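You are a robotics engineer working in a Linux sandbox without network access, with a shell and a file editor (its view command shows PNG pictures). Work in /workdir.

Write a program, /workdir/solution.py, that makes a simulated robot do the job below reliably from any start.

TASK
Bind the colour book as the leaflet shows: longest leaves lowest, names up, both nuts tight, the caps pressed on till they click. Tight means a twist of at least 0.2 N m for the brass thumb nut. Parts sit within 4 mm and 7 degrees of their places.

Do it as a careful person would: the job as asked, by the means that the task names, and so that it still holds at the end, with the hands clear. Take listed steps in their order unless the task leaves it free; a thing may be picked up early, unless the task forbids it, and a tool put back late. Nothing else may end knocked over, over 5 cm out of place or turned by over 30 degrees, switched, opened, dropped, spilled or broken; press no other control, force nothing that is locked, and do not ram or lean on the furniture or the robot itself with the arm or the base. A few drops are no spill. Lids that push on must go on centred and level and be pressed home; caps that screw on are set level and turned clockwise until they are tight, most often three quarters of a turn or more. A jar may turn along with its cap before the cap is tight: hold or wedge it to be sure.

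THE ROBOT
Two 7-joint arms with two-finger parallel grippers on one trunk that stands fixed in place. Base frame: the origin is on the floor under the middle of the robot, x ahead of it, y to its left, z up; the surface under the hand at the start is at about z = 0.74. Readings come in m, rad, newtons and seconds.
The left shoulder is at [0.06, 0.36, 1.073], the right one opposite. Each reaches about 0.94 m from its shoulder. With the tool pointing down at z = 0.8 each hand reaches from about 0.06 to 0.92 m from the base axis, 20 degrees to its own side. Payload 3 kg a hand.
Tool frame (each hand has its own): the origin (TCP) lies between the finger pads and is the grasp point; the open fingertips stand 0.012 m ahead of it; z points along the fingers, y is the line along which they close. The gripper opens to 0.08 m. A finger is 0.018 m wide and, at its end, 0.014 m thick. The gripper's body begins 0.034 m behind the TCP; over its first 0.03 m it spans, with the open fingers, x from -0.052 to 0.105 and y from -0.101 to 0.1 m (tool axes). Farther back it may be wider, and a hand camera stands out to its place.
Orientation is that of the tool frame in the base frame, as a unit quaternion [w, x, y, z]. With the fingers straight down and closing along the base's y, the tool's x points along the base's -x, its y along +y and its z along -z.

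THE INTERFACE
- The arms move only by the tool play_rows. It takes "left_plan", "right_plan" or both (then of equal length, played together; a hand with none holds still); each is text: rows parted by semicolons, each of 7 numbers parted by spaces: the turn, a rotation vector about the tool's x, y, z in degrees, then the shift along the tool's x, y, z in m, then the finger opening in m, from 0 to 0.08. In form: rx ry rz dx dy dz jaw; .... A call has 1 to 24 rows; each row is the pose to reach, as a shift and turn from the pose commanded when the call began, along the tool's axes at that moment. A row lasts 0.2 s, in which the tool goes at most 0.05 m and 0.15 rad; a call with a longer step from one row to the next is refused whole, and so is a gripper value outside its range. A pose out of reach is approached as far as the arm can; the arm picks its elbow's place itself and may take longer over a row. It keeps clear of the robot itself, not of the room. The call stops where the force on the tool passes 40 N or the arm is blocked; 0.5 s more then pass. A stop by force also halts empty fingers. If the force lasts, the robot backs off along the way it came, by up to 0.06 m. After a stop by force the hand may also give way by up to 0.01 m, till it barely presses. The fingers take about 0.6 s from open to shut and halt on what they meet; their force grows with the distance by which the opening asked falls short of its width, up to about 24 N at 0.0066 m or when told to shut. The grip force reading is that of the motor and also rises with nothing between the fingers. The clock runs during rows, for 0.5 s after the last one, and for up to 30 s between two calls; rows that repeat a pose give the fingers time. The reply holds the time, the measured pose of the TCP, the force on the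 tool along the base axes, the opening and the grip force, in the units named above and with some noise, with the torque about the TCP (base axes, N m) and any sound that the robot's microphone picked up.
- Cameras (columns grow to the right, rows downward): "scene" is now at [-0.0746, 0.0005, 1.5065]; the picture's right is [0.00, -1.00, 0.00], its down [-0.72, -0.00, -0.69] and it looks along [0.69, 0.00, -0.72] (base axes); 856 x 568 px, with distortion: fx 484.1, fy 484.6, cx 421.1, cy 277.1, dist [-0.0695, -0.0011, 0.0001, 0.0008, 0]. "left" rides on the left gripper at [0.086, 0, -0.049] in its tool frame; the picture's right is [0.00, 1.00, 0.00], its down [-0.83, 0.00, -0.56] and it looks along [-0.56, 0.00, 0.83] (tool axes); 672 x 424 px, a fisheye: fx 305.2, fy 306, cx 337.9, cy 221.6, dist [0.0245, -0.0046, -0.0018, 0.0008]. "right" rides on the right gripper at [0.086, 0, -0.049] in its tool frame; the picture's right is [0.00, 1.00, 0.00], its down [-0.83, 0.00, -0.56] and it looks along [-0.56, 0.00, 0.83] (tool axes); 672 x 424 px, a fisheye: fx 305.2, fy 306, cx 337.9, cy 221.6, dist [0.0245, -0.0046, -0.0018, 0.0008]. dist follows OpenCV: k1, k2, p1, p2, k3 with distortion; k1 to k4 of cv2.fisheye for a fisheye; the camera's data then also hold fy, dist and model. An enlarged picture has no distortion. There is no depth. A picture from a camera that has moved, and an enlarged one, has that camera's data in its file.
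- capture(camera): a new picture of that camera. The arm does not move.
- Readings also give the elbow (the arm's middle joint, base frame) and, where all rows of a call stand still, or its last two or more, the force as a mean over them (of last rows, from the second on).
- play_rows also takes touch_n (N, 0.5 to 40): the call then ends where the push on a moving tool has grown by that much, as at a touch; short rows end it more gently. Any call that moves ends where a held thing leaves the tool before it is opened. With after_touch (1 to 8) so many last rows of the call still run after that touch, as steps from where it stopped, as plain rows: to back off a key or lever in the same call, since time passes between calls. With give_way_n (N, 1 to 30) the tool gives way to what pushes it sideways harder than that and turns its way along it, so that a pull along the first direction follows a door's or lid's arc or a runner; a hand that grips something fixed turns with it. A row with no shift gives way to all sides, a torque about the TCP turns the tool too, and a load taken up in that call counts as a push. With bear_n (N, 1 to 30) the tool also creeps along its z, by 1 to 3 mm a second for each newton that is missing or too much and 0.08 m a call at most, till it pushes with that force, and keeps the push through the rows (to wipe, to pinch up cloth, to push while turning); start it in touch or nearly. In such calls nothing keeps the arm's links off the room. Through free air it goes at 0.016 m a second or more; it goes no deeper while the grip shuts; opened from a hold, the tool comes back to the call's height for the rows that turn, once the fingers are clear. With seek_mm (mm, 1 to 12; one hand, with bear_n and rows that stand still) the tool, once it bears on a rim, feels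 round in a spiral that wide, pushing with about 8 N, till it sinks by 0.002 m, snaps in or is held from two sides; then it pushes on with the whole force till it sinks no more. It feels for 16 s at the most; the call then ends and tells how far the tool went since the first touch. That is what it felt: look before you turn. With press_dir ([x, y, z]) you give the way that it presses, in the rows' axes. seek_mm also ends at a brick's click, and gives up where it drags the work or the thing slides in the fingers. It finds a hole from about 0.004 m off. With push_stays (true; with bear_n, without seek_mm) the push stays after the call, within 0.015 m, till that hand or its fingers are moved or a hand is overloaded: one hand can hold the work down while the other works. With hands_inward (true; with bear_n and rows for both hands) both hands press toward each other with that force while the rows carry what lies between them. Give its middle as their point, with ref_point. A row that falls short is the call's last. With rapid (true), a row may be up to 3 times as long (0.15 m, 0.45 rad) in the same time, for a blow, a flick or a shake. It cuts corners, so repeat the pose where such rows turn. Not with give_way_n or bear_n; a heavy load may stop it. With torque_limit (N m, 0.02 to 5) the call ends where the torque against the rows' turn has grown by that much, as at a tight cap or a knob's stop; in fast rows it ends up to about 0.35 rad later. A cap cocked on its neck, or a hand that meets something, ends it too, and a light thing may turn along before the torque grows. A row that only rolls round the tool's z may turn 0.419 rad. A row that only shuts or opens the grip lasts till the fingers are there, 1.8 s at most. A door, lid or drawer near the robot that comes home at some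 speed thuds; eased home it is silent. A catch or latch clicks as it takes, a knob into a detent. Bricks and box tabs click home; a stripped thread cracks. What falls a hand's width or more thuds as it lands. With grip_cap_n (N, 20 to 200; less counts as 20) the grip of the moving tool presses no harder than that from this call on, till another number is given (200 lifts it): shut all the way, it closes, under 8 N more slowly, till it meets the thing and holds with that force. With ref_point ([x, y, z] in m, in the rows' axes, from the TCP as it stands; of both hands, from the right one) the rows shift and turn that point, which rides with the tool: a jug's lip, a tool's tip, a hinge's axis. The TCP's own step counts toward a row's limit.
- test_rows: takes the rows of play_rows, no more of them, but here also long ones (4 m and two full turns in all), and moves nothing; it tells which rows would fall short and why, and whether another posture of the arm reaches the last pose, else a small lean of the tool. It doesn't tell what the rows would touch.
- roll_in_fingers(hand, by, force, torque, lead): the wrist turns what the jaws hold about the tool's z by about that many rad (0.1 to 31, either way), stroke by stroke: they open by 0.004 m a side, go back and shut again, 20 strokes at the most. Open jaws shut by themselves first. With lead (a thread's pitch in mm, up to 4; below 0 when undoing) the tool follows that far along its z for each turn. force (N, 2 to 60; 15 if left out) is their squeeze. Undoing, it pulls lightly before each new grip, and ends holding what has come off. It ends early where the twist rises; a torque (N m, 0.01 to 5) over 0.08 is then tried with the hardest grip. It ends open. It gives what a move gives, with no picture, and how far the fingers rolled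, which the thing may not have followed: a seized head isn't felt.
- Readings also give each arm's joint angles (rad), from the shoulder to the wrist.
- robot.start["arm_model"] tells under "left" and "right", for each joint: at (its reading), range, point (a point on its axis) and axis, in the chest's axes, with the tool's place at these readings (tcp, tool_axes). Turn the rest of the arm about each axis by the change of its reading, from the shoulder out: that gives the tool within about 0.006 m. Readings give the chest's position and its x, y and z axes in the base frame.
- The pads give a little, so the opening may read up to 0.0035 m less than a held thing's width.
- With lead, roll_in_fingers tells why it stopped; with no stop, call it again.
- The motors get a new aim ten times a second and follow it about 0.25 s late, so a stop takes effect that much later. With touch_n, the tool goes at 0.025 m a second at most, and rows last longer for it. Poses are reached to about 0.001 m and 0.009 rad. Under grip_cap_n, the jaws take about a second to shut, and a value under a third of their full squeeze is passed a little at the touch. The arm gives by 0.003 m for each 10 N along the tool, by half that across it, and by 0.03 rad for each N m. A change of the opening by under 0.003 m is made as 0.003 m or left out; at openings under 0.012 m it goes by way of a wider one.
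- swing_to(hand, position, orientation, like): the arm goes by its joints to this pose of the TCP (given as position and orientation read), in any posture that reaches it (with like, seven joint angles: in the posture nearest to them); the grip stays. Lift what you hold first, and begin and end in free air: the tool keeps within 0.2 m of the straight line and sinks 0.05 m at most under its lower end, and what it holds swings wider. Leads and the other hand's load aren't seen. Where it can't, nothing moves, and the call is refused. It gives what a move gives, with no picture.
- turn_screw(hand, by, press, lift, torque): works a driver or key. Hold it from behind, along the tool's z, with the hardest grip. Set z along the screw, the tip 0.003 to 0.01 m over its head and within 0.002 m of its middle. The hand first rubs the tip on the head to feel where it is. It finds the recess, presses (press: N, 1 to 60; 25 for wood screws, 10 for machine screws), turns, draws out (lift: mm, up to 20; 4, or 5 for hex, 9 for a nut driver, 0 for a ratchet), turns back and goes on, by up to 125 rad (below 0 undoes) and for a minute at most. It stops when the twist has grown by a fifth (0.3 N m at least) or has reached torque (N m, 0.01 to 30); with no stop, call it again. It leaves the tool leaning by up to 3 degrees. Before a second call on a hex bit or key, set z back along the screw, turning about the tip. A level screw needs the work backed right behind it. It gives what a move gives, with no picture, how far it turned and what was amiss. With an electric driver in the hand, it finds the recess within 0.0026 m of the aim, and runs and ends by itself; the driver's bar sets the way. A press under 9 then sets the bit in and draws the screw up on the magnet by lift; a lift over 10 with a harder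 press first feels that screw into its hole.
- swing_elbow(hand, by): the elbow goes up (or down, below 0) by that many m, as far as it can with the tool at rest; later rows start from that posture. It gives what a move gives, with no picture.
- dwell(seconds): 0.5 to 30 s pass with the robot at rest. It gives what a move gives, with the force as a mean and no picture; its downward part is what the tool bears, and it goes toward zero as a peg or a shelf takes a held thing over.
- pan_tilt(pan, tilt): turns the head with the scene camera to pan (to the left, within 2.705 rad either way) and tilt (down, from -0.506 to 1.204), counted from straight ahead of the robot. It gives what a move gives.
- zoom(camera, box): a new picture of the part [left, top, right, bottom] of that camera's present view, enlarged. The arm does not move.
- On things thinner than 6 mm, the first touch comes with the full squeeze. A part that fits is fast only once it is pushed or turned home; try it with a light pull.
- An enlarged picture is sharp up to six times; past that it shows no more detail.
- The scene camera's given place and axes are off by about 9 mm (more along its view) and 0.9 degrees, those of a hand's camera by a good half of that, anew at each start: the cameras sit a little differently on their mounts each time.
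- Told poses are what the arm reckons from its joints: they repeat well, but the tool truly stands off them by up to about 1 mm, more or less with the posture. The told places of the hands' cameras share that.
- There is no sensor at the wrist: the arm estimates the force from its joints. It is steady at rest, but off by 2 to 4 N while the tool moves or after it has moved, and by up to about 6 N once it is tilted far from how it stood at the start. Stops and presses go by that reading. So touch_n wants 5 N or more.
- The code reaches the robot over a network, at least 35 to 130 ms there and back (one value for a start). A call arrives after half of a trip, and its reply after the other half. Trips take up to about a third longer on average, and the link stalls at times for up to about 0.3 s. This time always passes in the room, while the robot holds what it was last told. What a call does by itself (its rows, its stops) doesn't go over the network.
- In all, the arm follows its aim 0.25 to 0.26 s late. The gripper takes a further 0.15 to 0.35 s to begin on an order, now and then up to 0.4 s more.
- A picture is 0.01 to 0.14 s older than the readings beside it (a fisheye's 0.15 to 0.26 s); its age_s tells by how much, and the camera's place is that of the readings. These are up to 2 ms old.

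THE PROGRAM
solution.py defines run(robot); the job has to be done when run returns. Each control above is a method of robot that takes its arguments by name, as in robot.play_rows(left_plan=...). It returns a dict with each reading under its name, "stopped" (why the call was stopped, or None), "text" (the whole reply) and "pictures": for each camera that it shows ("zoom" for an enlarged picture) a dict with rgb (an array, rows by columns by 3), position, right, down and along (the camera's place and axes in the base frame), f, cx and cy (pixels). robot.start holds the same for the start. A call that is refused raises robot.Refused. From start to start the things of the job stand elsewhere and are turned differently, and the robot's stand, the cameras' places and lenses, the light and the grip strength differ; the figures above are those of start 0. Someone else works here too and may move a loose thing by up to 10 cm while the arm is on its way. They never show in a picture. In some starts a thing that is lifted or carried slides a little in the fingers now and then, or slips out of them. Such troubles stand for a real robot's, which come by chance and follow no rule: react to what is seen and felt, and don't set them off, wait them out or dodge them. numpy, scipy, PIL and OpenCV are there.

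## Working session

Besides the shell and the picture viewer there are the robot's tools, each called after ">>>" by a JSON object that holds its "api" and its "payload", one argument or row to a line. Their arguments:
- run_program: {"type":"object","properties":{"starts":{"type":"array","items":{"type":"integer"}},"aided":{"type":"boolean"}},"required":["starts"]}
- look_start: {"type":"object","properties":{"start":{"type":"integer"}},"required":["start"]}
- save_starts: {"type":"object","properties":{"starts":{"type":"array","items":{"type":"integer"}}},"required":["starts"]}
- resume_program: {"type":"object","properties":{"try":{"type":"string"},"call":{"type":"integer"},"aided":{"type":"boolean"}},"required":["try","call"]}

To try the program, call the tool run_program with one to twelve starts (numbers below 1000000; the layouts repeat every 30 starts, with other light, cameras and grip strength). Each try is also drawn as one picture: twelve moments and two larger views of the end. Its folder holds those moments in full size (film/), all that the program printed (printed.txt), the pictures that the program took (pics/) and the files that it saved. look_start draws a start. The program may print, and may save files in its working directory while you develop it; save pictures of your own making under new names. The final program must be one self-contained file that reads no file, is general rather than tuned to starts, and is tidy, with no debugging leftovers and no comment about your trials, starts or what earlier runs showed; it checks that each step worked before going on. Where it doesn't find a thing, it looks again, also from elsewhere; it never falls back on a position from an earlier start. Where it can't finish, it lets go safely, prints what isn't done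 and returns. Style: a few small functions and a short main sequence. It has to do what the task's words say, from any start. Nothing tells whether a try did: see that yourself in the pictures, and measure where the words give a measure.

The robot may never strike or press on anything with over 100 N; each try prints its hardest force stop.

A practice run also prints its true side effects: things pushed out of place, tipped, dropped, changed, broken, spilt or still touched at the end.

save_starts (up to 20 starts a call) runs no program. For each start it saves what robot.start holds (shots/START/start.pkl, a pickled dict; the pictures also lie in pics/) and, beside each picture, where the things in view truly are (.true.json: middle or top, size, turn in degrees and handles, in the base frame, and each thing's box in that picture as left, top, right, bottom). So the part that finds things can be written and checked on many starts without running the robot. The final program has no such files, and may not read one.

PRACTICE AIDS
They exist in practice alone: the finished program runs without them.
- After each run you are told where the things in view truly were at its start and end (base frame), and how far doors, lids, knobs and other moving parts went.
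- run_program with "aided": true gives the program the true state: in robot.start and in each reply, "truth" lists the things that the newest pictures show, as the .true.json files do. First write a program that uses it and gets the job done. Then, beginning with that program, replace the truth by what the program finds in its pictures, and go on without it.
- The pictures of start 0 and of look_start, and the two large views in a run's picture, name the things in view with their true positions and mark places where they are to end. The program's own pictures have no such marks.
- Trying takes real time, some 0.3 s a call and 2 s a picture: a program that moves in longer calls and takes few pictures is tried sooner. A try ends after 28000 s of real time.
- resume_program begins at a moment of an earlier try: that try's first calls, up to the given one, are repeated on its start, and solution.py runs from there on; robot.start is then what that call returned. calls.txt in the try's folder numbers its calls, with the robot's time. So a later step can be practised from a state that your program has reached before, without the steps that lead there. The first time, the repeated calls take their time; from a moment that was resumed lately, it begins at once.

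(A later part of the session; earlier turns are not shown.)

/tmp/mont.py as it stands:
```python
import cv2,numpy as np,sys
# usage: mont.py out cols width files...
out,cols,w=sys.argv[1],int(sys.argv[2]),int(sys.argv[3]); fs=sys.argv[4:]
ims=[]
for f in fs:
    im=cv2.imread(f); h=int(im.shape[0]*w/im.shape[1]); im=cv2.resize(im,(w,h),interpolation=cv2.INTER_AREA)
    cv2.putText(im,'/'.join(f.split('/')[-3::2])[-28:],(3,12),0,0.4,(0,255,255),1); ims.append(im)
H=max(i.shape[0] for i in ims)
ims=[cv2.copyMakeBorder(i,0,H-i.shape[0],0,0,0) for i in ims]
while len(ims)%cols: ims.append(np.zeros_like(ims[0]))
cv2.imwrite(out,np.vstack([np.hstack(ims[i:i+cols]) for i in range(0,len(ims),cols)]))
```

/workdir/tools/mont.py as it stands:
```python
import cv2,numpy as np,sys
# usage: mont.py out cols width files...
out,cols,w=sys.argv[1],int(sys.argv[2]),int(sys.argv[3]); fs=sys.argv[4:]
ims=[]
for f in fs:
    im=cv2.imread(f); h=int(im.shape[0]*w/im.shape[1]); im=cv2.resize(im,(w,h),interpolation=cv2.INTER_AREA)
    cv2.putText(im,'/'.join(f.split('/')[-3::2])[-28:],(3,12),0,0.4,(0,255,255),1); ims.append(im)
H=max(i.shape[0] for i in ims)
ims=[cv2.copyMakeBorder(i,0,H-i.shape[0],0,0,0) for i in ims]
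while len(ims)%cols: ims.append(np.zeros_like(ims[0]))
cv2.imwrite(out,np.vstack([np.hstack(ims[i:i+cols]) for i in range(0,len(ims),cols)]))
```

>>> {"api": "run_program", "payload": {
  "starts": [81,85,84,92,80,87,97,138,94,79,116,119],
  "aided": false
}}

```text
start 81: the program ran to its end; ended at 2044 s after 1249 calls; force stops 0; side effects: none; picture: runs/074_start81/film.png
truly, at the start (base frame, m): clay shade leaf middle [0.846, 0.372, 0.759], turned -90.0 degrees; sage shade leaf middle [0.703, 0.372, 0.759], turned -90.0 degrees; pine shade leaf middle [0.831, 0.298, 0.759], turned -90.0 degrees; mist shade leaf middle [0.688, 0.298, 0.759], turned -90.0 degrees; peach shade leaf middle [0.869, 0.224, 0.759], turned -90.0 degrees; brick shade leaf middle [0.726, 0.224, 0.759], turned -90.0 degrees; moss shade leaf middle [0.854, 0.15, 0.759], turned -90.0 degrees; amber shade leaf middle [0.711, 0.15, 0.759], turned -90.0 degrees; willow shade leaf middle [0.868, -0.11, 0.759], turned -90.0 degrees; ivy shade leaf middle [0.725, -0.11, 0.759], turned -90.0 degrees; rust shade leaf middle [0.831, -0.184, 0.759], turned -90.0 degrees; shell shade leaf middle [0.688, -0.184, 0.759], turned -90.0 degrees; fern shade leaf middle [0.846, -0.258, 0.759], turned -90.0 degrees; apricot shade leaf middle [0.703, -0.258, 0.759], turned -90.0 degrees; clamp bar middle [0.638, 0.02, 0.76], turned -90.0 degrees; brass thumb nut middle [0.845, -0.43, 0.747], turned 4.0 degrees
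truly, at the end (base frame, m): clay shade leaf middle [0.791, 0.019, 0.773], turned -95.0 degrees; sage shade leaf middle [0.81, 0.09, 0.783], turned -96.0 degrees; pine shade leaf middle [0.781, 0.092, 0.763], turned -95.0 degrees; mist shade leaf middle [0.825, 0.088, 0.793], turned -92.0 degrees; peach shade leaf middle [0.813, 0.015, 0.788], turned -92.0 degrees; brick shade leaf middle [0.784, 0.02, 0.768], turned -95.0 degrees; moss shade leaf middle [0.803, 0.091, 0.778], turned -96.0 degrees; amber shade leaf middle [0.799, 0.018, 0.778], turned -96.0 degrees; willow shade leaf middle [0.818, 0.088, 0.788], turned -92.0 degrees; ivy shade leaf middle [0.788, 0.092, 0.768], turned -95.0 degrees; rust shade leaf middle [0.777, 0.021, 0.763], turned -95.0 degrees; shell shade leaf middle [0.821, 0.015, 0.793], turned -92.0 degrees; fern shade leaf middle [0.796, 0.092, 0.773], turned -96.0 degrees; apricot shade leaf middle [0.806, 0.017, 0.783], turned -94.0 degrees; clamp bar middle [0.842, 0.051, 0.799], turned -94.0 degrees; brass thumb nut middle [0.84, 0.003, 0.81], turned -26.0 degrees
Trouble: a part slipped out of the fingers.
Trouble: a part slipped out of the fingers.
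Trouble: a part slipped out of the fingers.
The book is bound.

start 85: the program ran to its end; ended at 1674 s after 1086 calls; force stops 0; side effects: none; picture: runs/074_start85/film.png
truly, at the start (base frame, m): clay shade leaf middle [0.846, 0.372, 0.759], turned -90.0 degrees; sage shade leaf middle [0.703, 0.372, 0.759], turned -90.0 degrees; pine shade leaf middle [0.831, 0.298, 0.759], turned -90.0 degrees; mist shade leaf middle [0.688, 0.298, 0.759], turned -90.0 degrees; peach shade leaf middle [0.869, 0.224, 0.759], turned -90.0 degrees; brick shade leaf middle [0.726, 0.224, 0.759], turned -90.0 degrees; moss shade leaf middle [0.854, 0.15, 0.759], turned -90.0 degrees; amber shade leaf middle [0.711, 0.15, 0.759], turned -90.0 degrees; willow shade leaf middle [0.869, -0.11, 0.759], turned -90.0 degrees; ivy shade leaf middle [0.726, -0.11, 0.759], turned -90.0 degrees; rust shade leaf middle [0.831, -0.184, 0.759], turned -90.0 degrees; shell shade leaf middle [0.688, -0.184, 0.759], turned -90.0 degrees; fern shade leaf middle [0.846, -0.258, 0.759], turned -90.0 degrees; apricot shade leaf middle [0.703, -0.258, 0.759], turned -90.0 degrees; clamp bar middle [0.638, 0.02, 0.76], turned -90.0 degrees; brass thumb nut middle [0.607, -0.256, 0.756], turned -56.0 degrees
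truly, at the end (base frame, m): clay shade leaf middle [0.783, -0.016, 0.773], turned -89.0 degrees; sage shade leaf middle [0.797, 0.056, 0.783], turned -89.0 degrees; pine shade leaf middle [0.767, 0.055, 0.763], turned -89.0 degrees; mist shade leaf middle [0.811, 0.056, 0.793], turned -88.0 degrees; peach shade leaf middle [0.805, -0.016, 0.788], turned -87.0 degrees; brick shade leaf middle [0.776, -0.017, 0.768], turned -89.0 degrees; moss shade leaf middle [0.79, 0.055, 0.778], turned -88.0 degrees; amber shade leaf middle [0.791, -0.016, 0.778], turned -88.0 degrees; willow shade leaf middle [0.804, 0.056, 0.788], turned -87.0 degrees; ivy shade leaf middle [0.775, 0.056, 0.768], turned -89.0 degrees; rust shade leaf middle [0.769, -0.016, 0.763], turned -89.0 degrees; shell shade leaf middle [0.813, -0.016, 0.793], turned -87.0 degrees; fern shade leaf middle [0.782, 0.055, 0.773], turned -88.0 degrees; apricot shade leaf middle [0.798, -0.016, 0.783], turned -88.0 degrees; clamp bar middle [0.831, 0.021, 0.799], turned -89.0 degrees; brass thumb nut middle [0.832, -0.026, 0.81], turned -73.0 degrees
The book is bound.

start 84: the program ran to its end; ended at 1569 s after 1012 calls; force stops 0; side effects: none; picture: runs/074_start84/film.png
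truly, at the start (base frame, m): clay shade leaf middle [0.796, 0.272, 0.759], turned -90.0 degrees; sage shade leaf middle [0.653, 0.272, 0.759], turned -90.0 degrees; pine shade leaf middle [0.781, 0.198, 0.759], turned -90.0 degrees; mist shade leaf middle [0.638, 0.198, 0.759], turned -90.0 degrees; peach shade leaf middle [0.819, 0.124, 0.759], turned -90.0 degrees; brick shade leaf middle [0.676, 0.124, 0.759], turned -90.0 degrees; moss shade leaf middle [0.804, 0.05, 0.759], turned -90.0 degrees; amber shade leaf middle [0.661, 0.05, 0.759], turned -90.0 degrees; willow shade leaf middle [0.818, -0.21, 0.759], turned -90.0 degrees; ivy shade leaf middle [0.675, -0.21, 0.759], turned -90.0 degrees; rust shade leaf middle [0.781, -0.284, 0.759], turned -90.0 degrees; shell shade leaf middle [0.638, -0.284, 0.759], turned -90.0 degrees; fern shade leaf middle [0.796, -0.358, 0.759], turned -90.0 degrees; apricot shade leaf middle [0.653, -0.358, 0.759], turned -90.0 degrees; clamp bar middle [0.588, -0.08, 0.76], turned -90.0 degrees; brass thumb nut middle [0.566, -0.447, 0.756], turned 100.0 degrees
truly, at the end (base frame, m): clay shade leaf middle [0.733, -0.117, 0.773], turned -90.0 degrees; sage shade leaf middle [0.749, -0.045, 0.783], turned -90.0 degrees; pine shade leaf middle [0.72, -0.044, 0.763], turned -90.0 degrees; mist shade leaf middle [0.764, -0.045, 0.793], turned -90.0 degrees; peach shade leaf middle [0.755, -0.117, 0.788], turned -90.0 degrees; brick shade leaf middle [0.726, -0.116, 0.768], turned -90.0 degrees; moss shade leaf middle [0.742, -0.045, 0.778], turned -90.0 degrees; amber shade leaf middle [0.741, -0.117, 0.778], turned -90.0 degrees; willow shade leaf middle [0.757, -0.045, 0.788], turned -90.0 degrees; ivy shade leaf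 middle [0.727, -0.045, 0.768], turned -90.0 degrees; rust shade leaf middle [0.719, -0.116, 0.763], turned -91.0 degrees; shell shade leaf middle [0.763, -0.117, 0.793], turned -89.0 degrees; fern shade leaf middle [0.734, -0.045, 0.773], turned -90.0 degrees; apricot shade leaf middle [0.748, -0.117, 0.783], turned -90.0 degrees; clamp bar middle [0.783, -0.081, 0.799], turned -91.0 degrees; brass thumb nut middle [0.782, -0.128, 0.81], turned 178.0 degrees
The book is bound.

start 92: the program ran to its end; ended at 1766 s after 1123 calls; force stops 0; side effects: none; picture: runs/074_start92/film.png
truly, at the start (base frame, m): clay shade leaf middle [0.846, 0.422, 0.759], turned -90.0 degrees; sage shade leaf middle [0.703, 0.422, 0.759], turned -90.0 degrees; pine shade leaf middle [0.831, 0.348, 0.759], turned -90.0 degrees; mist shade leaf middle [0.688, 0.348, 0.759], turned -90.0 degrees; peach shade leaf middle [0.869, 0.274, 0.759], turned -90.0 degrees; brick shade leaf middle [0.726, 0.274, 0.759], turned -90.0 degrees; moss shade leaf middle [0.854, 0.2, 0.759], turned -90.0 degrees; amber shade leaf middle [0.711, 0.2, 0.759], turned -90.0 degrees; willow shade leaf middle [0.868, -0.06, 0.759], turned -90.0 degrees; ivy shade leaf middle [0.725, -0.06, 0.759], turned -90.0 degrees; rust shade leaf middle [0.831, -0.134, 0.759], turned -90.0 degrees; shell shade leaf middle [0.688, -0.134, 0.759], turned -90.0 degrees; fern shade leaf middle [0.846, -0.208, 0.759], turned -90.0 degrees; apricot shade leaf middle [0.703, -0.208, 0.759], turned -90.0 degrees; clamp bar middle [0.638, 0.07, 0.76], turned -90.0 degrees; brass thumb nut middle [0.86, -0.339, 0.751], turned 54.0 degrees
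truly, at the end (base frame, m): clay shade leaf middle [0.782, 0.033, 0.773], turned -90.0 degrees; sage shade leaf middle [0.796, 0.105, 0.783], turned -89.0 degrees; pine shade leaf middle [0.767, 0.105, 0.763], turned -89.0 degrees; mist shade leaf middle [0.811, 0.106, 0.793], turned -89.0 degrees; peach shade leaf middle [0.804, 0.033, 0.788], turned -89.0 degrees; brick shade leaf middle [0.775, 0.033, 0.768], turned -89.0 degrees; moss shade leaf middle [0.789, 0.105, 0.778], turned -89.0 degrees; amber shade leaf middle [0.79, 0.034, 0.778], turned -89.0 degrees; willow shade leaf middle [0.804, 0.105, 0.788], turned -89.0 degrees; ivy shade leaf middle [0.774, 0.105, 0.768], turned -89.0 degrees; rust shade leaf middle [0.767, 0.033, 0.763], turned -89.0 degrees; shell shade leaf middle [0.812, 0.033, 0.793], turned -89.0 degrees; fern shade leaf middle [0.782, 0.105, 0.773], turned -89.0 degrees; apricot shade leaf middle [0.797, 0.032, 0.783], turned -89.0 degrees; clamp bar middle [0.83, 0.069, 0.799], turned -90.0 degrees; brass thumb nut middle [0.83, 0.118, 0.81], turned -90.0 degrees
Trouble: a part slipped out of the fingers.
The book is bound.

start 80: the program ran to its end; ended at 1513 s after 975 calls; force stops 0; side effects: none; picture: runs/074_start80/film.png
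truly, at the start (base frame, m): clay shade leaf middle [0.796, 0.322, 0.759], turned -90.0 degrees; sage shade leaf middle [0.653, 0.322, 0.759], turned -90.0 degrees; pine shade leaf middle [0.781, 0.248, 0.759], turned -90.0 degrees; mist shade leaf middle [0.638, 0.248, 0.759], turned -90.0 degrees; peach shade leaf middle [0.819, 0.174, 0.759], turned -90.0 degrees; brick shade leaf middle [0.676, 0.174, 0.759], turned -90.0 degrees; moss shade leaf middle [0.804, 0.1, 0.759], turned -90.0 degrees; amber shade leaf middle [0.661, 0.1, 0.759], turned -90.0 degrees; willow shade leaf middle [0.819, -0.16, 0.759], turned -90.0 degrees; ivy shade leaf middle [0.676, -0.16, 0.759], turned -90.0 degrees; rust shade leaf middle [0.781, -0.234, 0.759], turned -90.0 degrees; shell shade leaf middle [0.638, -0.234, 0.759], turned -90.0 degrees; fern shade leaf middle [0.796, -0.308, 0.759], turned -90.0 degrees; apricot shade leaf middle [0.653, -0.308, 0.759], turned -90.0 degrees; clamp bar middle [0.588, -0.03, 0.76], turned -90.0 degrees; brass thumb nut middle [0.908, -0.271, 0.747], turned 58.0 degrees
truly, at the end (base frame, m): clay shade leaf middle [0.735, -0.065, 0.773], turned -90.0 degrees; sage shade leaf middle [0.748, 0.006, 0.783], turned -89.0 degrees; pine shade leaf middle [0.719, 0.006, 0.763], turned -89.0 degrees; mist shade leaf middle [0.763, 0.006, 0.793], turned -89.0 degrees; peach shade leaf middle [0.757, -0.066, 0.788], turned -89.0 degrees; brick shade leaf middle [0.727, -0.065, 0.768], turned -89.0 degrees; moss shade leaf middle [0.741, 0.006, 0.778], turned -89.0 degrees; amber shade leaf middle [0.742, -0.065, 0.778], turned -89.0 degrees; willow shade leaf middle [0.756, 0.006, 0.788], turned -90.0 degrees; ivy shade leaf middle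 [0.727, 0.006, 0.768], turned -89.0 degrees; rust shade leaf middle [0.72, -0.065, 0.763], turned -89.0 degrees; shell shade leaf middle [0.764, -0.066, 0.793], turned -89.0 degrees; fern shade leaf middle [0.733, 0.007, 0.773], turned -90.0 degrees; apricot shade leaf middle [0.749, -0.065, 0.783], turned -90.0 degrees; clamp bar middle [0.783, -0.029, 0.799], turned -89.0 degrees; brass thumb nut middle [0.782, 0.019, 0.81], turned 19.0 degrees
The book is bound.

start 87: the program ran to its end; ended at 1474 s after 969 calls; force stops 0; side effects: none; picture: runs/074_start87/film.png
truly, at the start (base frame, m): clay shade leaf middle [0.796, 0.322, 0.759], turned -90.0 degrees; sage shade leaf middle [0.653, 0.322, 0.759], turned -90.0 degrees; pine shade leaf middle [0.781, 0.248, 0.759], turned -90.0 degrees; mist shade leaf middle [0.638, 0.248, 0.759], turned -90.0 degrees; peach shade leaf middle [0.819, 0.174, 0.759], turned -90.0 degrees; brick shade leaf middle [0.676, 0.174, 0.759], turned -90.0 degrees; moss shade leaf middle [0.804, 0.1, 0.759], turned -90.0 degrees; amber shade leaf middle [0.661, 0.1, 0.759], turned -90.0 degrees; willow shade leaf middle [0.818, -0.16, 0.759], turned -90.0 degrees; ivy shade leaf middle [0.675, -0.16, 0.759], turned -90.0 degrees; rust shade leaf middle [0.781, -0.234, 0.759], turned -90.0 degrees; shell shade leaf middle [0.638, -0.234, 0.759], turned -90.0 degrees; fern shade leaf middle [0.796, -0.308, 0.759], turned -90.0 degrees; apricot shade leaf middle [0.653, -0.308, 0.759], turned -90.0 degrees; clamp bar middle [0.588, -0.03, 0.76], turned -90.0 degrees; brass thumb nut middle [0.852, -0.368, 0.756], turned -112.0 degrees
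truly, at the end (base frame, m): clay shade leaf middle [0.734, -0.066, 0.773], turned -90.0 degrees; sage shade leaf middle [0.748, 0.005, 0.783], turned -90.0 degrees; pine shade leaf middle [0.719, 0.005, 0.763], turned -90.0 degrees; mist shade leaf middle [0.763, 0.006, 0.793], turned -90.0 degrees; peach shade leaf middle [0.756, -0.067, 0.788], turned -89.0 degrees; brick shade leaf middle [0.727, -0.066, 0.768], turned -90.0 degrees; moss shade leaf middle [0.742, 0.005, 0.778], turned -89.0 degrees; amber shade leaf middle [0.742, -0.067, 0.778], turned -90.0 degrees; willow shade leaf middle [0.756, 0.005, 0.788], turned -90.0 degrees; ivy shade leaf middle [0.727, 0.005, 0.768], turned -90.0 degrees; rust shade leaf middle [0.719, -0.067, 0.763], turned -90.0 degrees; shell shade leaf middle [0.764, -0.068, 0.793], turned -89.0 degrees; fern shade leaf middle [0.734, 0.005, 0.773], turned -90.0 degrees; apricot shade leaf middle [0.749, -0.067, 0.783], turned -90.0 degrees; clamp bar middle [0.783, -0.03, 0.799], turned -89.0 degrees; brass thumb nut middle [0.783, 0.018, 0.81], turned -70.0 degrees
The book is bound.

start 97: the program ran to its end; ended at 1493 s after 965 calls; force stops 0; side effects: none; picture: runs/074_start97/film.png
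truly, at the start (base frame, m): clay shade leaf middle [0.796, 0.322, 0.759], turned -90.0 degrees; sage shade leaf middle [0.653, 0.322, 0.759], turned -90.0 degrees; pine shade leaf middle [0.781, 0.248, 0.759], turned -90.0 degrees; mist shade leaf middle [0.638, 0.248, 0.759], turned -90.0 degrees; peach shade leaf middle [0.819, 0.174, 0.759], turned -90.0 degrees; brick shade leaf middle [0.676, 0.174, 0.759], turned -90.0 degrees; moss shade leaf middle [0.804, 0.1, 0.759], turned -90.0 degrees; amber shade leaf middle [0.661, 0.1, 0.759], turned -90.0 degrees; willow shade leaf middle [0.818, -0.16, 0.759], turned -90.0 degrees; ivy shade leaf middle [0.675, -0.16, 0.759], turned -90.0 degrees; rust shade leaf middle [0.781, -0.234, 0.759], turned -90.0 degrees; shell shade leaf middle [0.638, -0.234, 0.759], turned -90.0 degrees; fern shade leaf middle [0.796, -0.308, 0.759], turned -90.0 degrees; apricot shade leaf middle [0.653, -0.308, 0.759], turned -90.0 degrees; clamp bar middle [0.588, -0.03, 0.76], turned -90.0 degrees; brass thumb nut middle [0.766, -0.49, 0.747], turned 140.0 degrees
truly, at the end (base frame, m): clay shade leaf middle [0.734, -0.065, 0.773], turned -90.0 degrees; sage shade leaf middle [0.749, 0.007, 0.783], turned -90.0 degrees; pine shade leaf middle [0.719, 0.006, 0.763], turned -90.0 degrees; mist shade leaf middle [0.764, 0.007, 0.793], turned -90.0 degrees; peach shade leaf middle [0.756, -0.066, 0.788], turned -90.0 degrees; brick shade leaf middle [0.726, -0.065, 0.768], turned -90.0 degrees; moss shade leaf middle [0.742, 0.007, 0.778], turned -90.0 degrees; amber shade leaf middle [0.742, -0.066, 0.778], turned -90.0 degrees; willow shade leaf middle [0.757, 0.006, 0.788], turned -90.0 degrees; ivy shade leaf middle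 [0.727, 0.007, 0.768], turned -90.0 degrees; rust shade leaf middle [0.72, -0.065, 0.763], turned -90.0 degrees; shell shade leaf middle [0.763, -0.066, 0.793], turned -90.0 degrees; fern shade leaf middle [0.734, 0.006, 0.773], turned -90.0 degrees; apricot shade leaf middle [0.749, -0.065, 0.783], turned -90.0 degrees; clamp bar middle [0.783, -0.029, 0.799], turned -90.0 degrees; brass thumb nut middle [0.783, 0.019, 0.81], turned -124.0 degrees
The book is bound.

start 138: the program ran to its end; ended at 1779 s after 1063 calls; force stops 0; side effects: none; picture: runs/074_start138/film.png
truly, at the start (base frame, m): clay shade leaf middle [0.796, 0.472, 0.759], turned -90.0 degrees; sage shade leaf middle [0.653, 0.472, 0.759], turned -90.0 degrees; pine shade leaf middle [0.781, 0.398, 0.759], turned -90.0 degrees; mist shade leaf middle [0.638, 0.398, 0.759], turned -90.0 degrees; peach shade leaf middle [0.819, 0.324, 0.759], turned -90.0 degrees; brick shade leaf middle [0.676, 0.324, 0.759], turned -90.0 degrees; moss shade leaf middle [0.804, 0.25, 0.759], turned -90.0 degrees; amber shade leaf middle [0.661, 0.25, 0.759], turned -90.0 degrees; willow shade leaf middle [0.818, -0.01, 0.759], turned -90.0 degrees; ivy shade leaf middle [0.675, -0.01, 0.759], turned -90.0 degrees; rust shade leaf middle [0.781, -0.084, 0.759], turned -90.0 degrees; shell shade leaf middle [0.638, -0.084, 0.759], turned -90.0 degrees; fern shade leaf middle [0.796, -0.158, 0.759], turned -90.0 degrees; apricot shade leaf middle [0.653, -0.158, 0.759], turned -90.0 degrees; clamp bar middle [0.588, 0.12, 0.76], turned -90.0 degrees; brass thumb nut middle [0.541, -0.267, 0.75], turned -107.0 degrees
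truly, at the end (base frame, m): clay shade leaf middle [0.732, 0.082, 0.773], turned -91.0 degrees; sage shade leaf middle [0.749, 0.153, 0.783], turned -91.0 degrees; pine shade leaf middle [0.719, 0.154, 0.763], turned -91.0 degrees; mist shade leaf middle [0.764, 0.153, 0.793], turned -91.0 degrees; peach shade leaf middle [0.754, 0.081, 0.788], turned -91.0 degrees; brick shade leaf middle [0.725, 0.082, 0.768], turned -92.0 degrees; moss shade leaf middle [0.742, 0.153, 0.778], turned -91.0 degrees; amber shade leaf middle [0.74, 0.081, 0.778], turned -91.0 degrees; willow shade leaf middle [0.756, 0.153, 0.788], turned -91.0 degrees; ivy shade leaf middle [0.727, 0.154, 0.768], turned -91.0 degrees; rust shade leaf middle [0.718, 0.082, 0.763], turned -91.0 degrees; shell shade leaf middle [0.761, 0.081, 0.793], turned -91.0 degrees; fern shade leaf middle [0.734, 0.154, 0.773], turned -91.0 degrees; apricot shade leaf middle [0.746, 0.081, 0.783], turned -91.0 degrees; clamp bar middle [0.782, 0.116, 0.799], turned -92.0 degrees; brass thumb nut middle [0.783, 0.165, 0.81], turned 167.0 degrees
The book is bound.

start 94: the program ran to its end; ended at 1613 s after 1056 calls; force stops 0; side effects: none; picture: runs/074_start94/film.png
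truly, at the start (base frame, m): clay shade leaf middle [0.796, 0.272, 0.759], turned -90.0 degrees; sage shade leaf middle [0.653, 0.272, 0.759], turned -90.0 degrees; pine shade leaf middle [0.781, 0.198, 0.759], turned -90.0 degrees; mist shade leaf middle [0.638, 0.198, 0.759], turned -90.0 degrees; peach shade leaf middle [0.819, 0.124, 0.759], turned -90.0 degrees; brick shade leaf middle [0.675, 0.124, 0.759], turned -90.0 degrees; moss shade leaf middle [0.804, 0.05, 0.759], turned -90.0 degrees; amber shade leaf middle [0.661, 0.05, 0.759], turned -90.0 degrees; willow shade leaf middle [0.819, -0.21, 0.759], turned -90.0 degrees; ivy shade leaf middle [0.675, -0.21, 0.759], turned -90.0 degrees; rust shade leaf middle [0.781, -0.284, 0.759], turned -90.0 degrees; shell shade leaf middle [0.638, -0.284, 0.759], turned -90.0 degrees; fern shade leaf middle [0.796, -0.358, 0.759], turned -90.0 degrees; apricot shade leaf middle [0.653, -0.358, 0.759], turned -90.0 degrees; clamp bar middle [0.588, -0.08, 0.76], turned -90.0 degrees; brass thumb nut middle [0.78, -0.435, 0.756], turned 30.0 degrees
truly, at the end (base frame, m): clay shade leaf middle [0.733, -0.115, 0.773], turned -91.0 degrees; sage shade leaf middle [0.752, -0.043, 0.783], turned -93.0 degrees; pine shade leaf middle [0.723, -0.041, 0.763], turned -93.0 degrees; mist shade leaf middle [0.766, -0.044, 0.793], turned -93.0 degrees; peach shade leaf middle [0.756, -0.116, 0.788], turned -91.0 degrees; brick shade leaf middle [0.726, -0.115, 0.768], turned -91.0 degrees; moss shade leaf middle [0.745, -0.043, 0.778], turned -93.0 degrees; amber shade leaf middle [0.741, -0.116, 0.778], turned -91.0 degrees; willow shade leaf middle [0.76, -0.044, 0.788], turned -93.0 degrees; ivy shade leaf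 middle [0.73, -0.041, 0.768], turned -93.0 degrees; rust shade leaf middle [0.718, -0.115, 0.763], turned -92.0 degrees; shell shade leaf middle [0.763, -0.116, 0.793], turned -91.0 degrees; fern shade leaf middle [0.738, -0.043, 0.773], turned -93.0 degrees; apricot shade leaf middle [0.749, -0.116, 0.783], turned -91.0 degrees; clamp bar middle [0.784, -0.081, 0.799], turned -93.0 degrees; brass thumb nut middle [0.782, -0.128, 0.81], turned 44.0 degrees
The book is bound.

start 79: the program ran to its end; ended at 1576 s after 1014 calls; force stops 0; side effects: none; picture: runs/074_start79/film.png
truly, at the start (base frame, m): clay shade leaf middle [0.796, 0.372, 0.759], turned -90.0 degrees; sage shade leaf middle [0.653, 0.372, 0.759], turned -90.0 degrees; pine shade leaf middle [0.781, 0.298, 0.759], turned -90.0 degrees; mist shade leaf middle [0.638, 0.298, 0.759], turned -90.0 degrees; peach shade leaf middle [0.819, 0.224, 0.759], turned -90.0 degrees; brick shade leaf middle [0.676, 0.224, 0.759], turned -90.0 degrees; moss shade leaf middle [0.804, 0.15, 0.759], turned -90.0 degrees; amber shade leaf middle [0.661, 0.15, 0.759], turned -90.0 degrees; willow shade leaf middle [0.818, -0.11, 0.759], turned -90.0 degrees; ivy shade leaf middle [0.675, -0.11, 0.759], turned -90.0 degrees; rust shade leaf middle [0.781, -0.184, 0.759], turned -90.0 degrees; shell shade leaf middle [0.638, -0.184, 0.759], turned -90.0 degrees; fern shade leaf middle [0.796, -0.258, 0.759], turned -90.0 degrees; apricot shade leaf middle [0.653, -0.258, 0.759], turned -90.0 degrees; clamp bar middle [0.588, 0.02, 0.76], turned -90.0 degrees; brass thumb nut middle [0.786, -0.345, 0.756], turned -77.0 degrees
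truly, at the end (base frame, m): clay shade leaf middle [0.733, -0.017, 0.773], turned -90.0 degrees; sage shade leaf middle [0.748, 0.055, 0.783], turned -90.0 degrees; pine shade leaf middle [0.718, 0.055, 0.763], turned -90.0 degrees; mist shade leaf middle [0.763, 0.055, 0.793], turned -90.0 degrees; peach shade leaf middle [0.755, -0.018, 0.788], turned -90.0 degrees; brick shade leaf middle [0.726, -0.017, 0.768], turned -90.0 degrees; moss shade leaf middle [0.741, 0.054, 0.778], turned -90.0 degrees; amber shade leaf middle [0.74, -0.017, 0.778], turned -90.0 degrees; willow shade leaf middle [0.756, 0.055, 0.788], turned -90.0 degrees; ivy shade leaf middle [0.726, 0.055, 0.768], turned -90.0 degrees; rust shade leaf middle [0.719, -0.017, 0.763], turned -90.0 degrees; shell shade leaf middle [0.763, -0.018, 0.793], turned -90.0 degrees; fern shade leaf middle [0.734, 0.054, 0.773], turned -90.0 degrees; apricot shade leaf middle [0.748, -0.017, 0.783], turned -90.0 degrees; clamp bar middle [0.782, 0.018, 0.799], turned -90.0 degrees; brass thumb nut middle [0.782, -0.029, 0.81], turned -123.0 degrees
Trouble: the board's posts are not to be made out.
The book is bound.

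start 116: the program ran to its end; ended at 988 s after 575 calls; force stops 0; side effects: none; picture: runs/074_start116/film.png
truly, at the start (base frame, m): clay shade leaf middle [0.796, 0.372, 0.759], turned -90.0 degrees; sage shade leaf middle [0.653, 0.372, 0.759], turned -90.0 degrees; pine shade leaf middle [0.781, 0.298, 0.759], turned -90.0 degrees; mist shade leaf middle [0.638, 0.298, 0.759], turned -90.0 degrees; peach shade leaf middle [0.819, 0.224, 0.759], turned -90.0 degrees; brick shade leaf middle [0.676, 0.224, 0.759], turned -90.0 degrees; moss shade leaf middle [0.804, 0.15, 0.759], turned -90.0 degrees; amber shade leaf middle [0.661, 0.15, 0.759], turned -90.0 degrees; willow shade leaf middle [0.819, -0.11, 0.759], turned -90.0 degrees; ivy shade leaf middle [0.675, -0.11, 0.759], turned -90.0 degrees; rust shade leaf middle [0.781, -0.184, 0.759], turned -90.0 degrees; shell shade leaf middle [0.638, -0.184, 0.759], turned -90.0 degrees; fern shade leaf middle [0.796, -0.258, 0.759], turned -90.0 degrees; apricot shade leaf middle [0.653, -0.258, 0.759], turned -90.0 degrees; clamp bar middle [0.588, 0.02, 0.76], turned -90.0 degrees; brass thumb nut middle [0.684, -0.376, 0.756], turned -36.0 degrees
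truly, at the end (base frame, m): clay shade leaf middle [0.733, -0.013, 0.773], turned -93.0 degrees; sage shade leaf middle [0.748, 0.056, 0.783], turned -90.0 degrees; pine shade leaf middle [0.719, 0.056, 0.763], turned -90.0 degrees; mist shade leaf middle [0.764, 0.056, 0.793], turned -90.0 degrees; peach shade leaf middle [0.756, -0.014, 0.788], turned -93.0 degrees; brick shade leaf middle [0.726, -0.012, 0.768], turned -93.0 degrees; moss shade leaf middle [0.741, 0.056, 0.778], turned -90.0 degrees; amber shade leaf middle [0.741, -0.013, 0.778], turned -93.0 degrees; willow shade leaf middle [0.756, 0.056, 0.788], turned -90.0 degrees; ivy shade leaf middle [0.726, 0.056, 0.768], turned -90.0 degrees; rust shade leaf middle [0.719, -0.014, 0.763], turned -92.0 degrees; shell shade leaf middle [0.763, -0.015, 0.793], turned -92.0 degrees; fern shade leaf middle [0.733, 0.056, 0.773], turned -90.0 degrees; apricot shade leaf middle [0.748, -0.014, 0.783], turned -93.0 degrees; clamp bar middle [0.783, 0.02, 0.799], turned -90.0 degrees; brass thumb nut middle [0.782, 0.068, 0.816], turned -21.0 degrees
Trouble: the fingers do not get round a nut.
Trouble: the fingers do not get round a nut.
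Trouble: the fingers do not get round a nut.
Trouble: the fingers do not get round a nut.
Trouble: the fingers do not get round a nut.
Trouble: the fingers do not get round a nut.
Not done, as six attempts have failed: screw nuts on, press caps on

start 119: the program ran to its end; ended at 1612 s after 1010 calls; force stops 0; side effects: none; picture: runs/074_start119/film.png
truly, at the start (base frame, m): clay shade leaf middle [0.796, 0.372, 0.759], turned -90.0 degrees; sage shade leaf middle [0.653, 0.372, 0.759], turned -90.0 degrees; pine shade leaf middle [0.781, 0.298, 0.759], turned -90.0 degrees; mist shade leaf middle [0.638, 0.298, 0.759], turned -90.0 degrees; peach shade leaf middle [0.819, 0.224, 0.759], turned -90.0 degrees; brick shade leaf middle [0.676, 0.224, 0.759], turned -90.0 degrees; moss shade leaf middle [0.804, 0.15, 0.759], turned -90.0 degrees; amber shade leaf middle [0.661, 0.15, 0.759], turned -90.0 degrees; willow shade leaf middle [0.818, -0.11, 0.759], turned -90.0 degrees; ivy shade leaf middle [0.675, -0.11, 0.759], turned -90.0 degrees; rust shade leaf middle [0.781, -0.184, 0.759], turned -90.0 degrees; shell shade leaf middle [0.638, -0.184, 0.759], turned -90.0 degrees; fern shade leaf middle [0.796, -0.258, 0.759], turned -90.0 degrees; apricot shade leaf middle [0.653, -0.258, 0.759], turned -90.0 degrees; clamp bar middle [0.588, 0.02, 0.76], turned -90.0 degrees; brass thumb nut middle [0.899, -0.25, 0.751], turned -149.0 degrees
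truly, at the end (base frame, m): clay shade leaf middle [0.732, -0.016, 0.773], turned -90.0 degrees; sage shade leaf middle [0.748, 0.055, 0.783], turned -90.0 degrees; pine shade leaf middle [0.717, 0.055, 0.763], turned -90.0 degrees; mist shade leaf middle [0.762, 0.056, 0.793], turned -90.0 degrees; peach shade leaf middle [0.754, -0.016, 0.788], turned -90.0 degrees; brick shade leaf middle [0.725, -0.016, 0.768], turned -91.0 degrees; moss shade leaf middle [0.741, 0.056, 0.778], turned -90.0 degrees; amber shade leaf middle [0.74, -0.016, 0.778], turned -91.0 degrees; willow shade leaf middle [0.755, 0.055, 0.788], turned -90.0 degrees; ivy shade leaf middle [0.725, 0.055, 0.768], turned -90.0 degrees; rust shade leaf middle [0.718, -0.015, 0.763], turned -90.0 degrees; shell shade leaf middle [0.762, -0.017, 0.793], turned -90.0 degrees; fern shade leaf middle [0.733, 0.056, 0.773], turned -90.0 degrees; apricot shade leaf middle [0.747, -0.017, 0.783], turned -90.0 degrees; clamp bar middle [0.782, 0.019, 0.799], turned -90.0 degrees; brass thumb nut middle [0.782, 0.068, 0.81], turned -46.0 degrees
The book is bound.
```

```bash
cd /workdir; ls runs/074_start116 runs/074_start116/pics | head -20; ls runs/074_start116/pics | wc -l; sed -n '455,480p' runs/074_start116/calls.txt | cut -c1-260
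```

```text
runs/074_start116:
calls.txt
film
film.png
pics
printed.txt
solution.py

runs/074_start116/pics:
000_left.json
000_left.png
000_right.json
000_right.png
000_scene.json
000_scene.png
008_left.json
008_left.png
010_left.json
010_left.png
013_left.json
226
455 740.2 s zoom
456 742.4 s play_rows
457 745.9 s play_rows
458 749.9 s play_rows
459 751.5 s play_rows
460 753.3 s play_rows
461 755.2 s play_rows
462 756.7 s play_rows
463 760.1 s play_rows
464 761.6 s play_rows
465 761.7 s test_rows
466 763.1 s play_rows
467 764.6 s play_rows
468 766.2 s play_rows
469 768.0 s play_rows
470 771.2 s play_rows
471 773.2 s play_rows
472 777.2 s play_rows
473 780.6 s play_rows
474 782.0 s play_rows
475 782.1 s zoom
476 784.4 s play_rows
477 787.8 s play_rows
478 791.8 s play_rows
479 793.4 s play_rows
480 795.1 s play_rows
```

View /workdir/runs/074_start116/film.png

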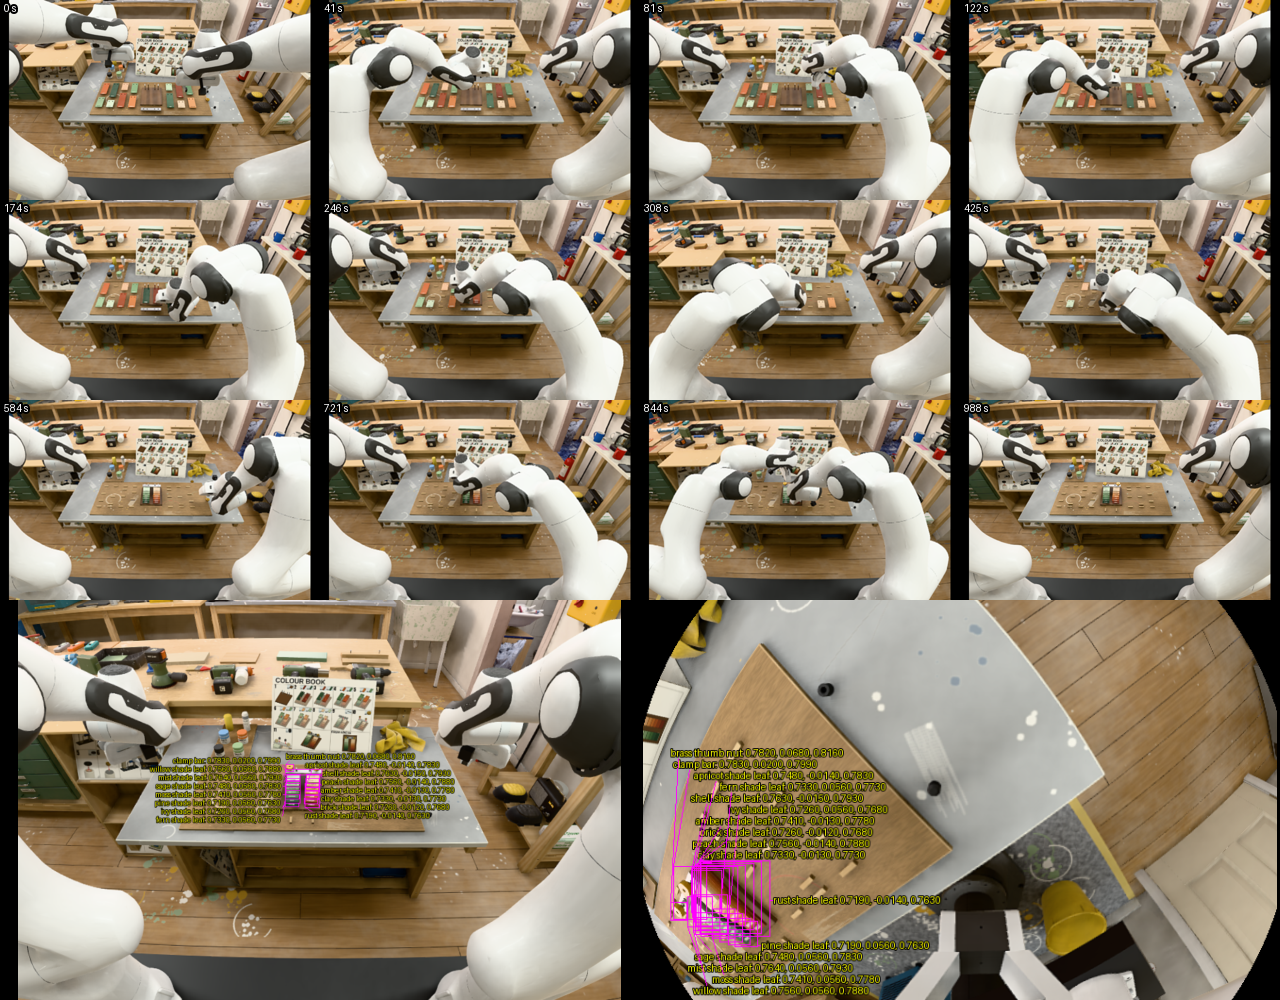

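View /workdir/runs/074_start81/film.png

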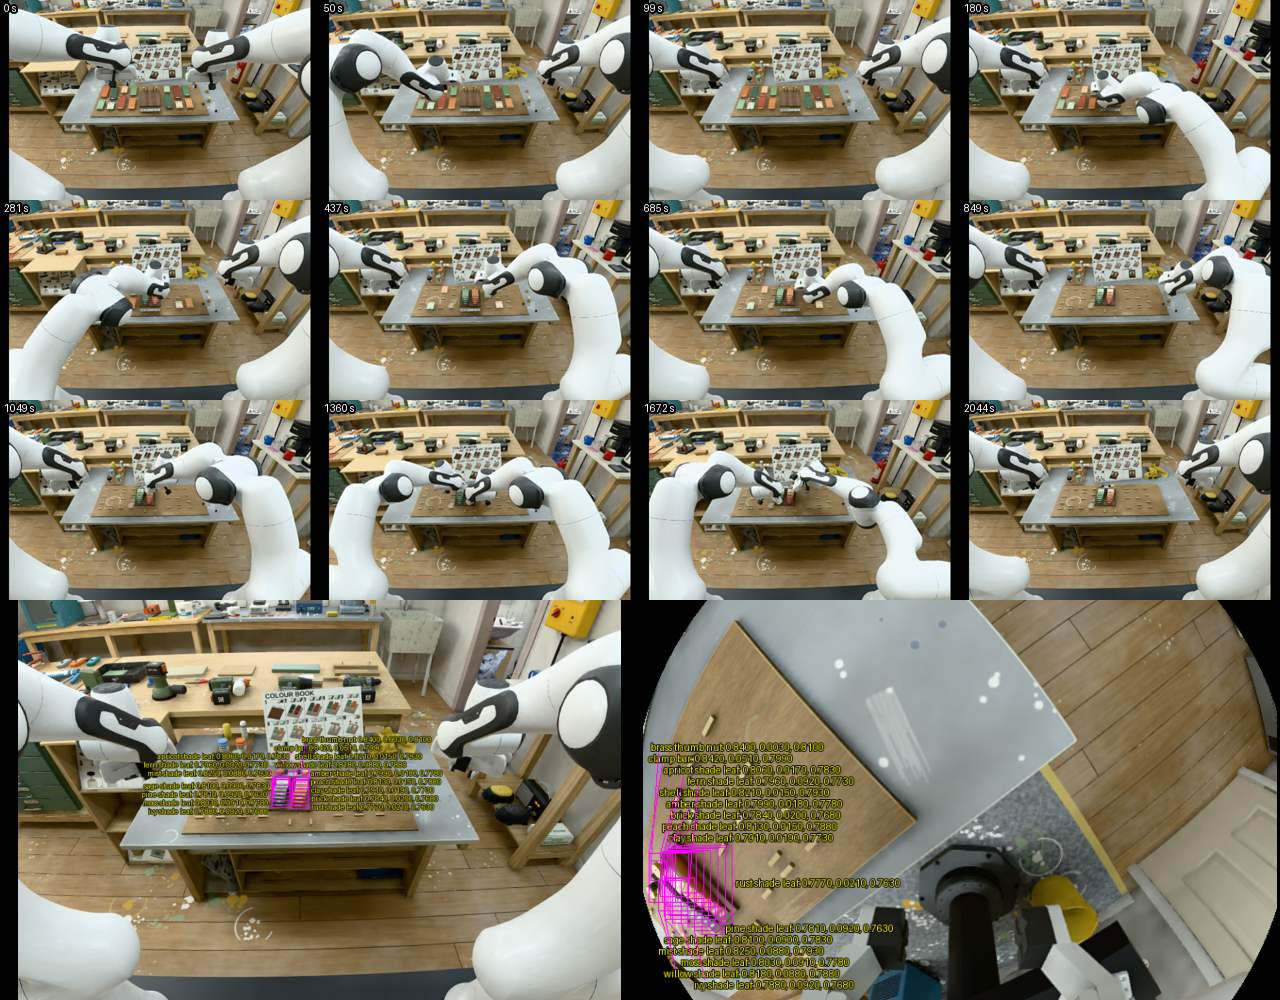

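```bash
cd /workdir && ls runs/074_start116/pics/*.png | tail -14; sed -n '425,456p' runs/074_start116/calls.txt | tr '\n' ';'; echo; ls runs/074_start116/film; cat dev/load.py; python3 tools/mont.py /tmp/a.png 4 400 $(ls runs/074_start116/pics/*.png | tail -12)
```

```text
runs/074_start116/pics/456_zoom.png
runs/074_start116/pics/458_zoom.png
runs/074_start116/pics/464_zoom.png
runs/074_start116/pics/474_zoom.png
runs/074_start116/pics/480_zoom.png
runs/074_start116/pics/484_zoom.png
runs/074_start116/pics/494_zoom.png
runs/074_start116/pics/500_zoom.png
runs/074_start116/pics/505_zoom.png
runs/074_start116/pics/526_zoom.png
runs/074_start116/pics/547_zoom.png
runs/074_start116/pics/569_zoom.png
runs/074_start116/pics/591_zoom.png
runs/074_start116/pics/612_zoom.png
425 693.1 s zoom;426 695.3 s play_rows;427 697.5 s play_rows;428 698.7 s play_rows;429 700.1 s play_rows;430 701.5 s play_rows;431 701.6 s zoom;432 702.6 s test_rows;433 705.6 s play_rows;434 707.2 s play_rows;435 707.3 s zoom;436 709.0 s play_rows;437 710.8 s play_rows;438 712.2 s play_rows;439 713.6 s play_rows;440 715.0 s play_rows;441 717.2 s play_rows;442 718.8 s play_rows;443 721.2 s play_rows;444 721.3 s zoom;445 723.3 s play_rows;446 725.5 s play_rows;447 726.6 s play_rows;448 728.1 s play_rows;449 729.5 s play_rows;450 729.5 s zoom;451 731.5 s play_rows;452 735.2 s play_rows;453 738.7 s play_rows;454 740.1 s play_rows;455 740.2 s zoom;456 742.4 s play_rows;
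00_0s.png
01_41s.png
02_81s.png
03_122s.png
04_174s.png
05_246s.png
06_308s.png
07_425s.png
08_584s.png
09_721s.png
10_844s.png
11_988s.png
import glob,os,json,sys
_src=''.join(open(f).read() for f in sorted(glob.glob('/workdir/src/*.py')))
_src=_src.replace("LOG = open('log.txt', 'a')","LOG = sys.stdout")
exec(compile(_src,'sol','exec'))
def pic(path):
    d=json.load(open(path.replace('.png','.json'))); d['rgb']=cv2.imread(path)[:,:,::-1].copy(); return d
import pickle
def shot(run,n):
    d=pickle.load(open('/workdir/runs/%s/shot%03d.pkl'%(run,n),'rb')); p=d['picture']; p['rgb']=cv2.imdecode(d['jpg'],1)
    return View(p,d['fix'],d['tool'],d['opening'])
def bgr(v): return v.picture['rgb'][:,:,::-1].copy()
def dots(im,v,pts,col=(0,0,255),s=1):
    for u in v.project(pts).reshape(-1,2)*s+(s-1)/2:
        if np.all(np.abs(u)<5000): cv2.circle(im,(int(round(u[0]*16)),int(round(u[1]*16))),16,col,-1,cv2.LINE_AA,4)
    return im
def sheet(ims,cols,path,w=None):
    if w: ims=[cv2.resize(i,(w,int(i.shape[0]*w/i.shape[1])),interpolation=cv2.INTER_AREA) for i in ims]
    H=max(i.shape[0] for i in ims); W=max(i.shape[1] for i in ims)
    out=np.zeros((H*((len(ims)+cols-1)//cols),W*cols,3),np.uint8)
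    for k,i in enumerate(ims): out[k//cols*H:k//cols*H+i.shape[0],k%cols*W:k%cols*W+i.shape[1]]=i
    cv2.imwrite(path,out)
```

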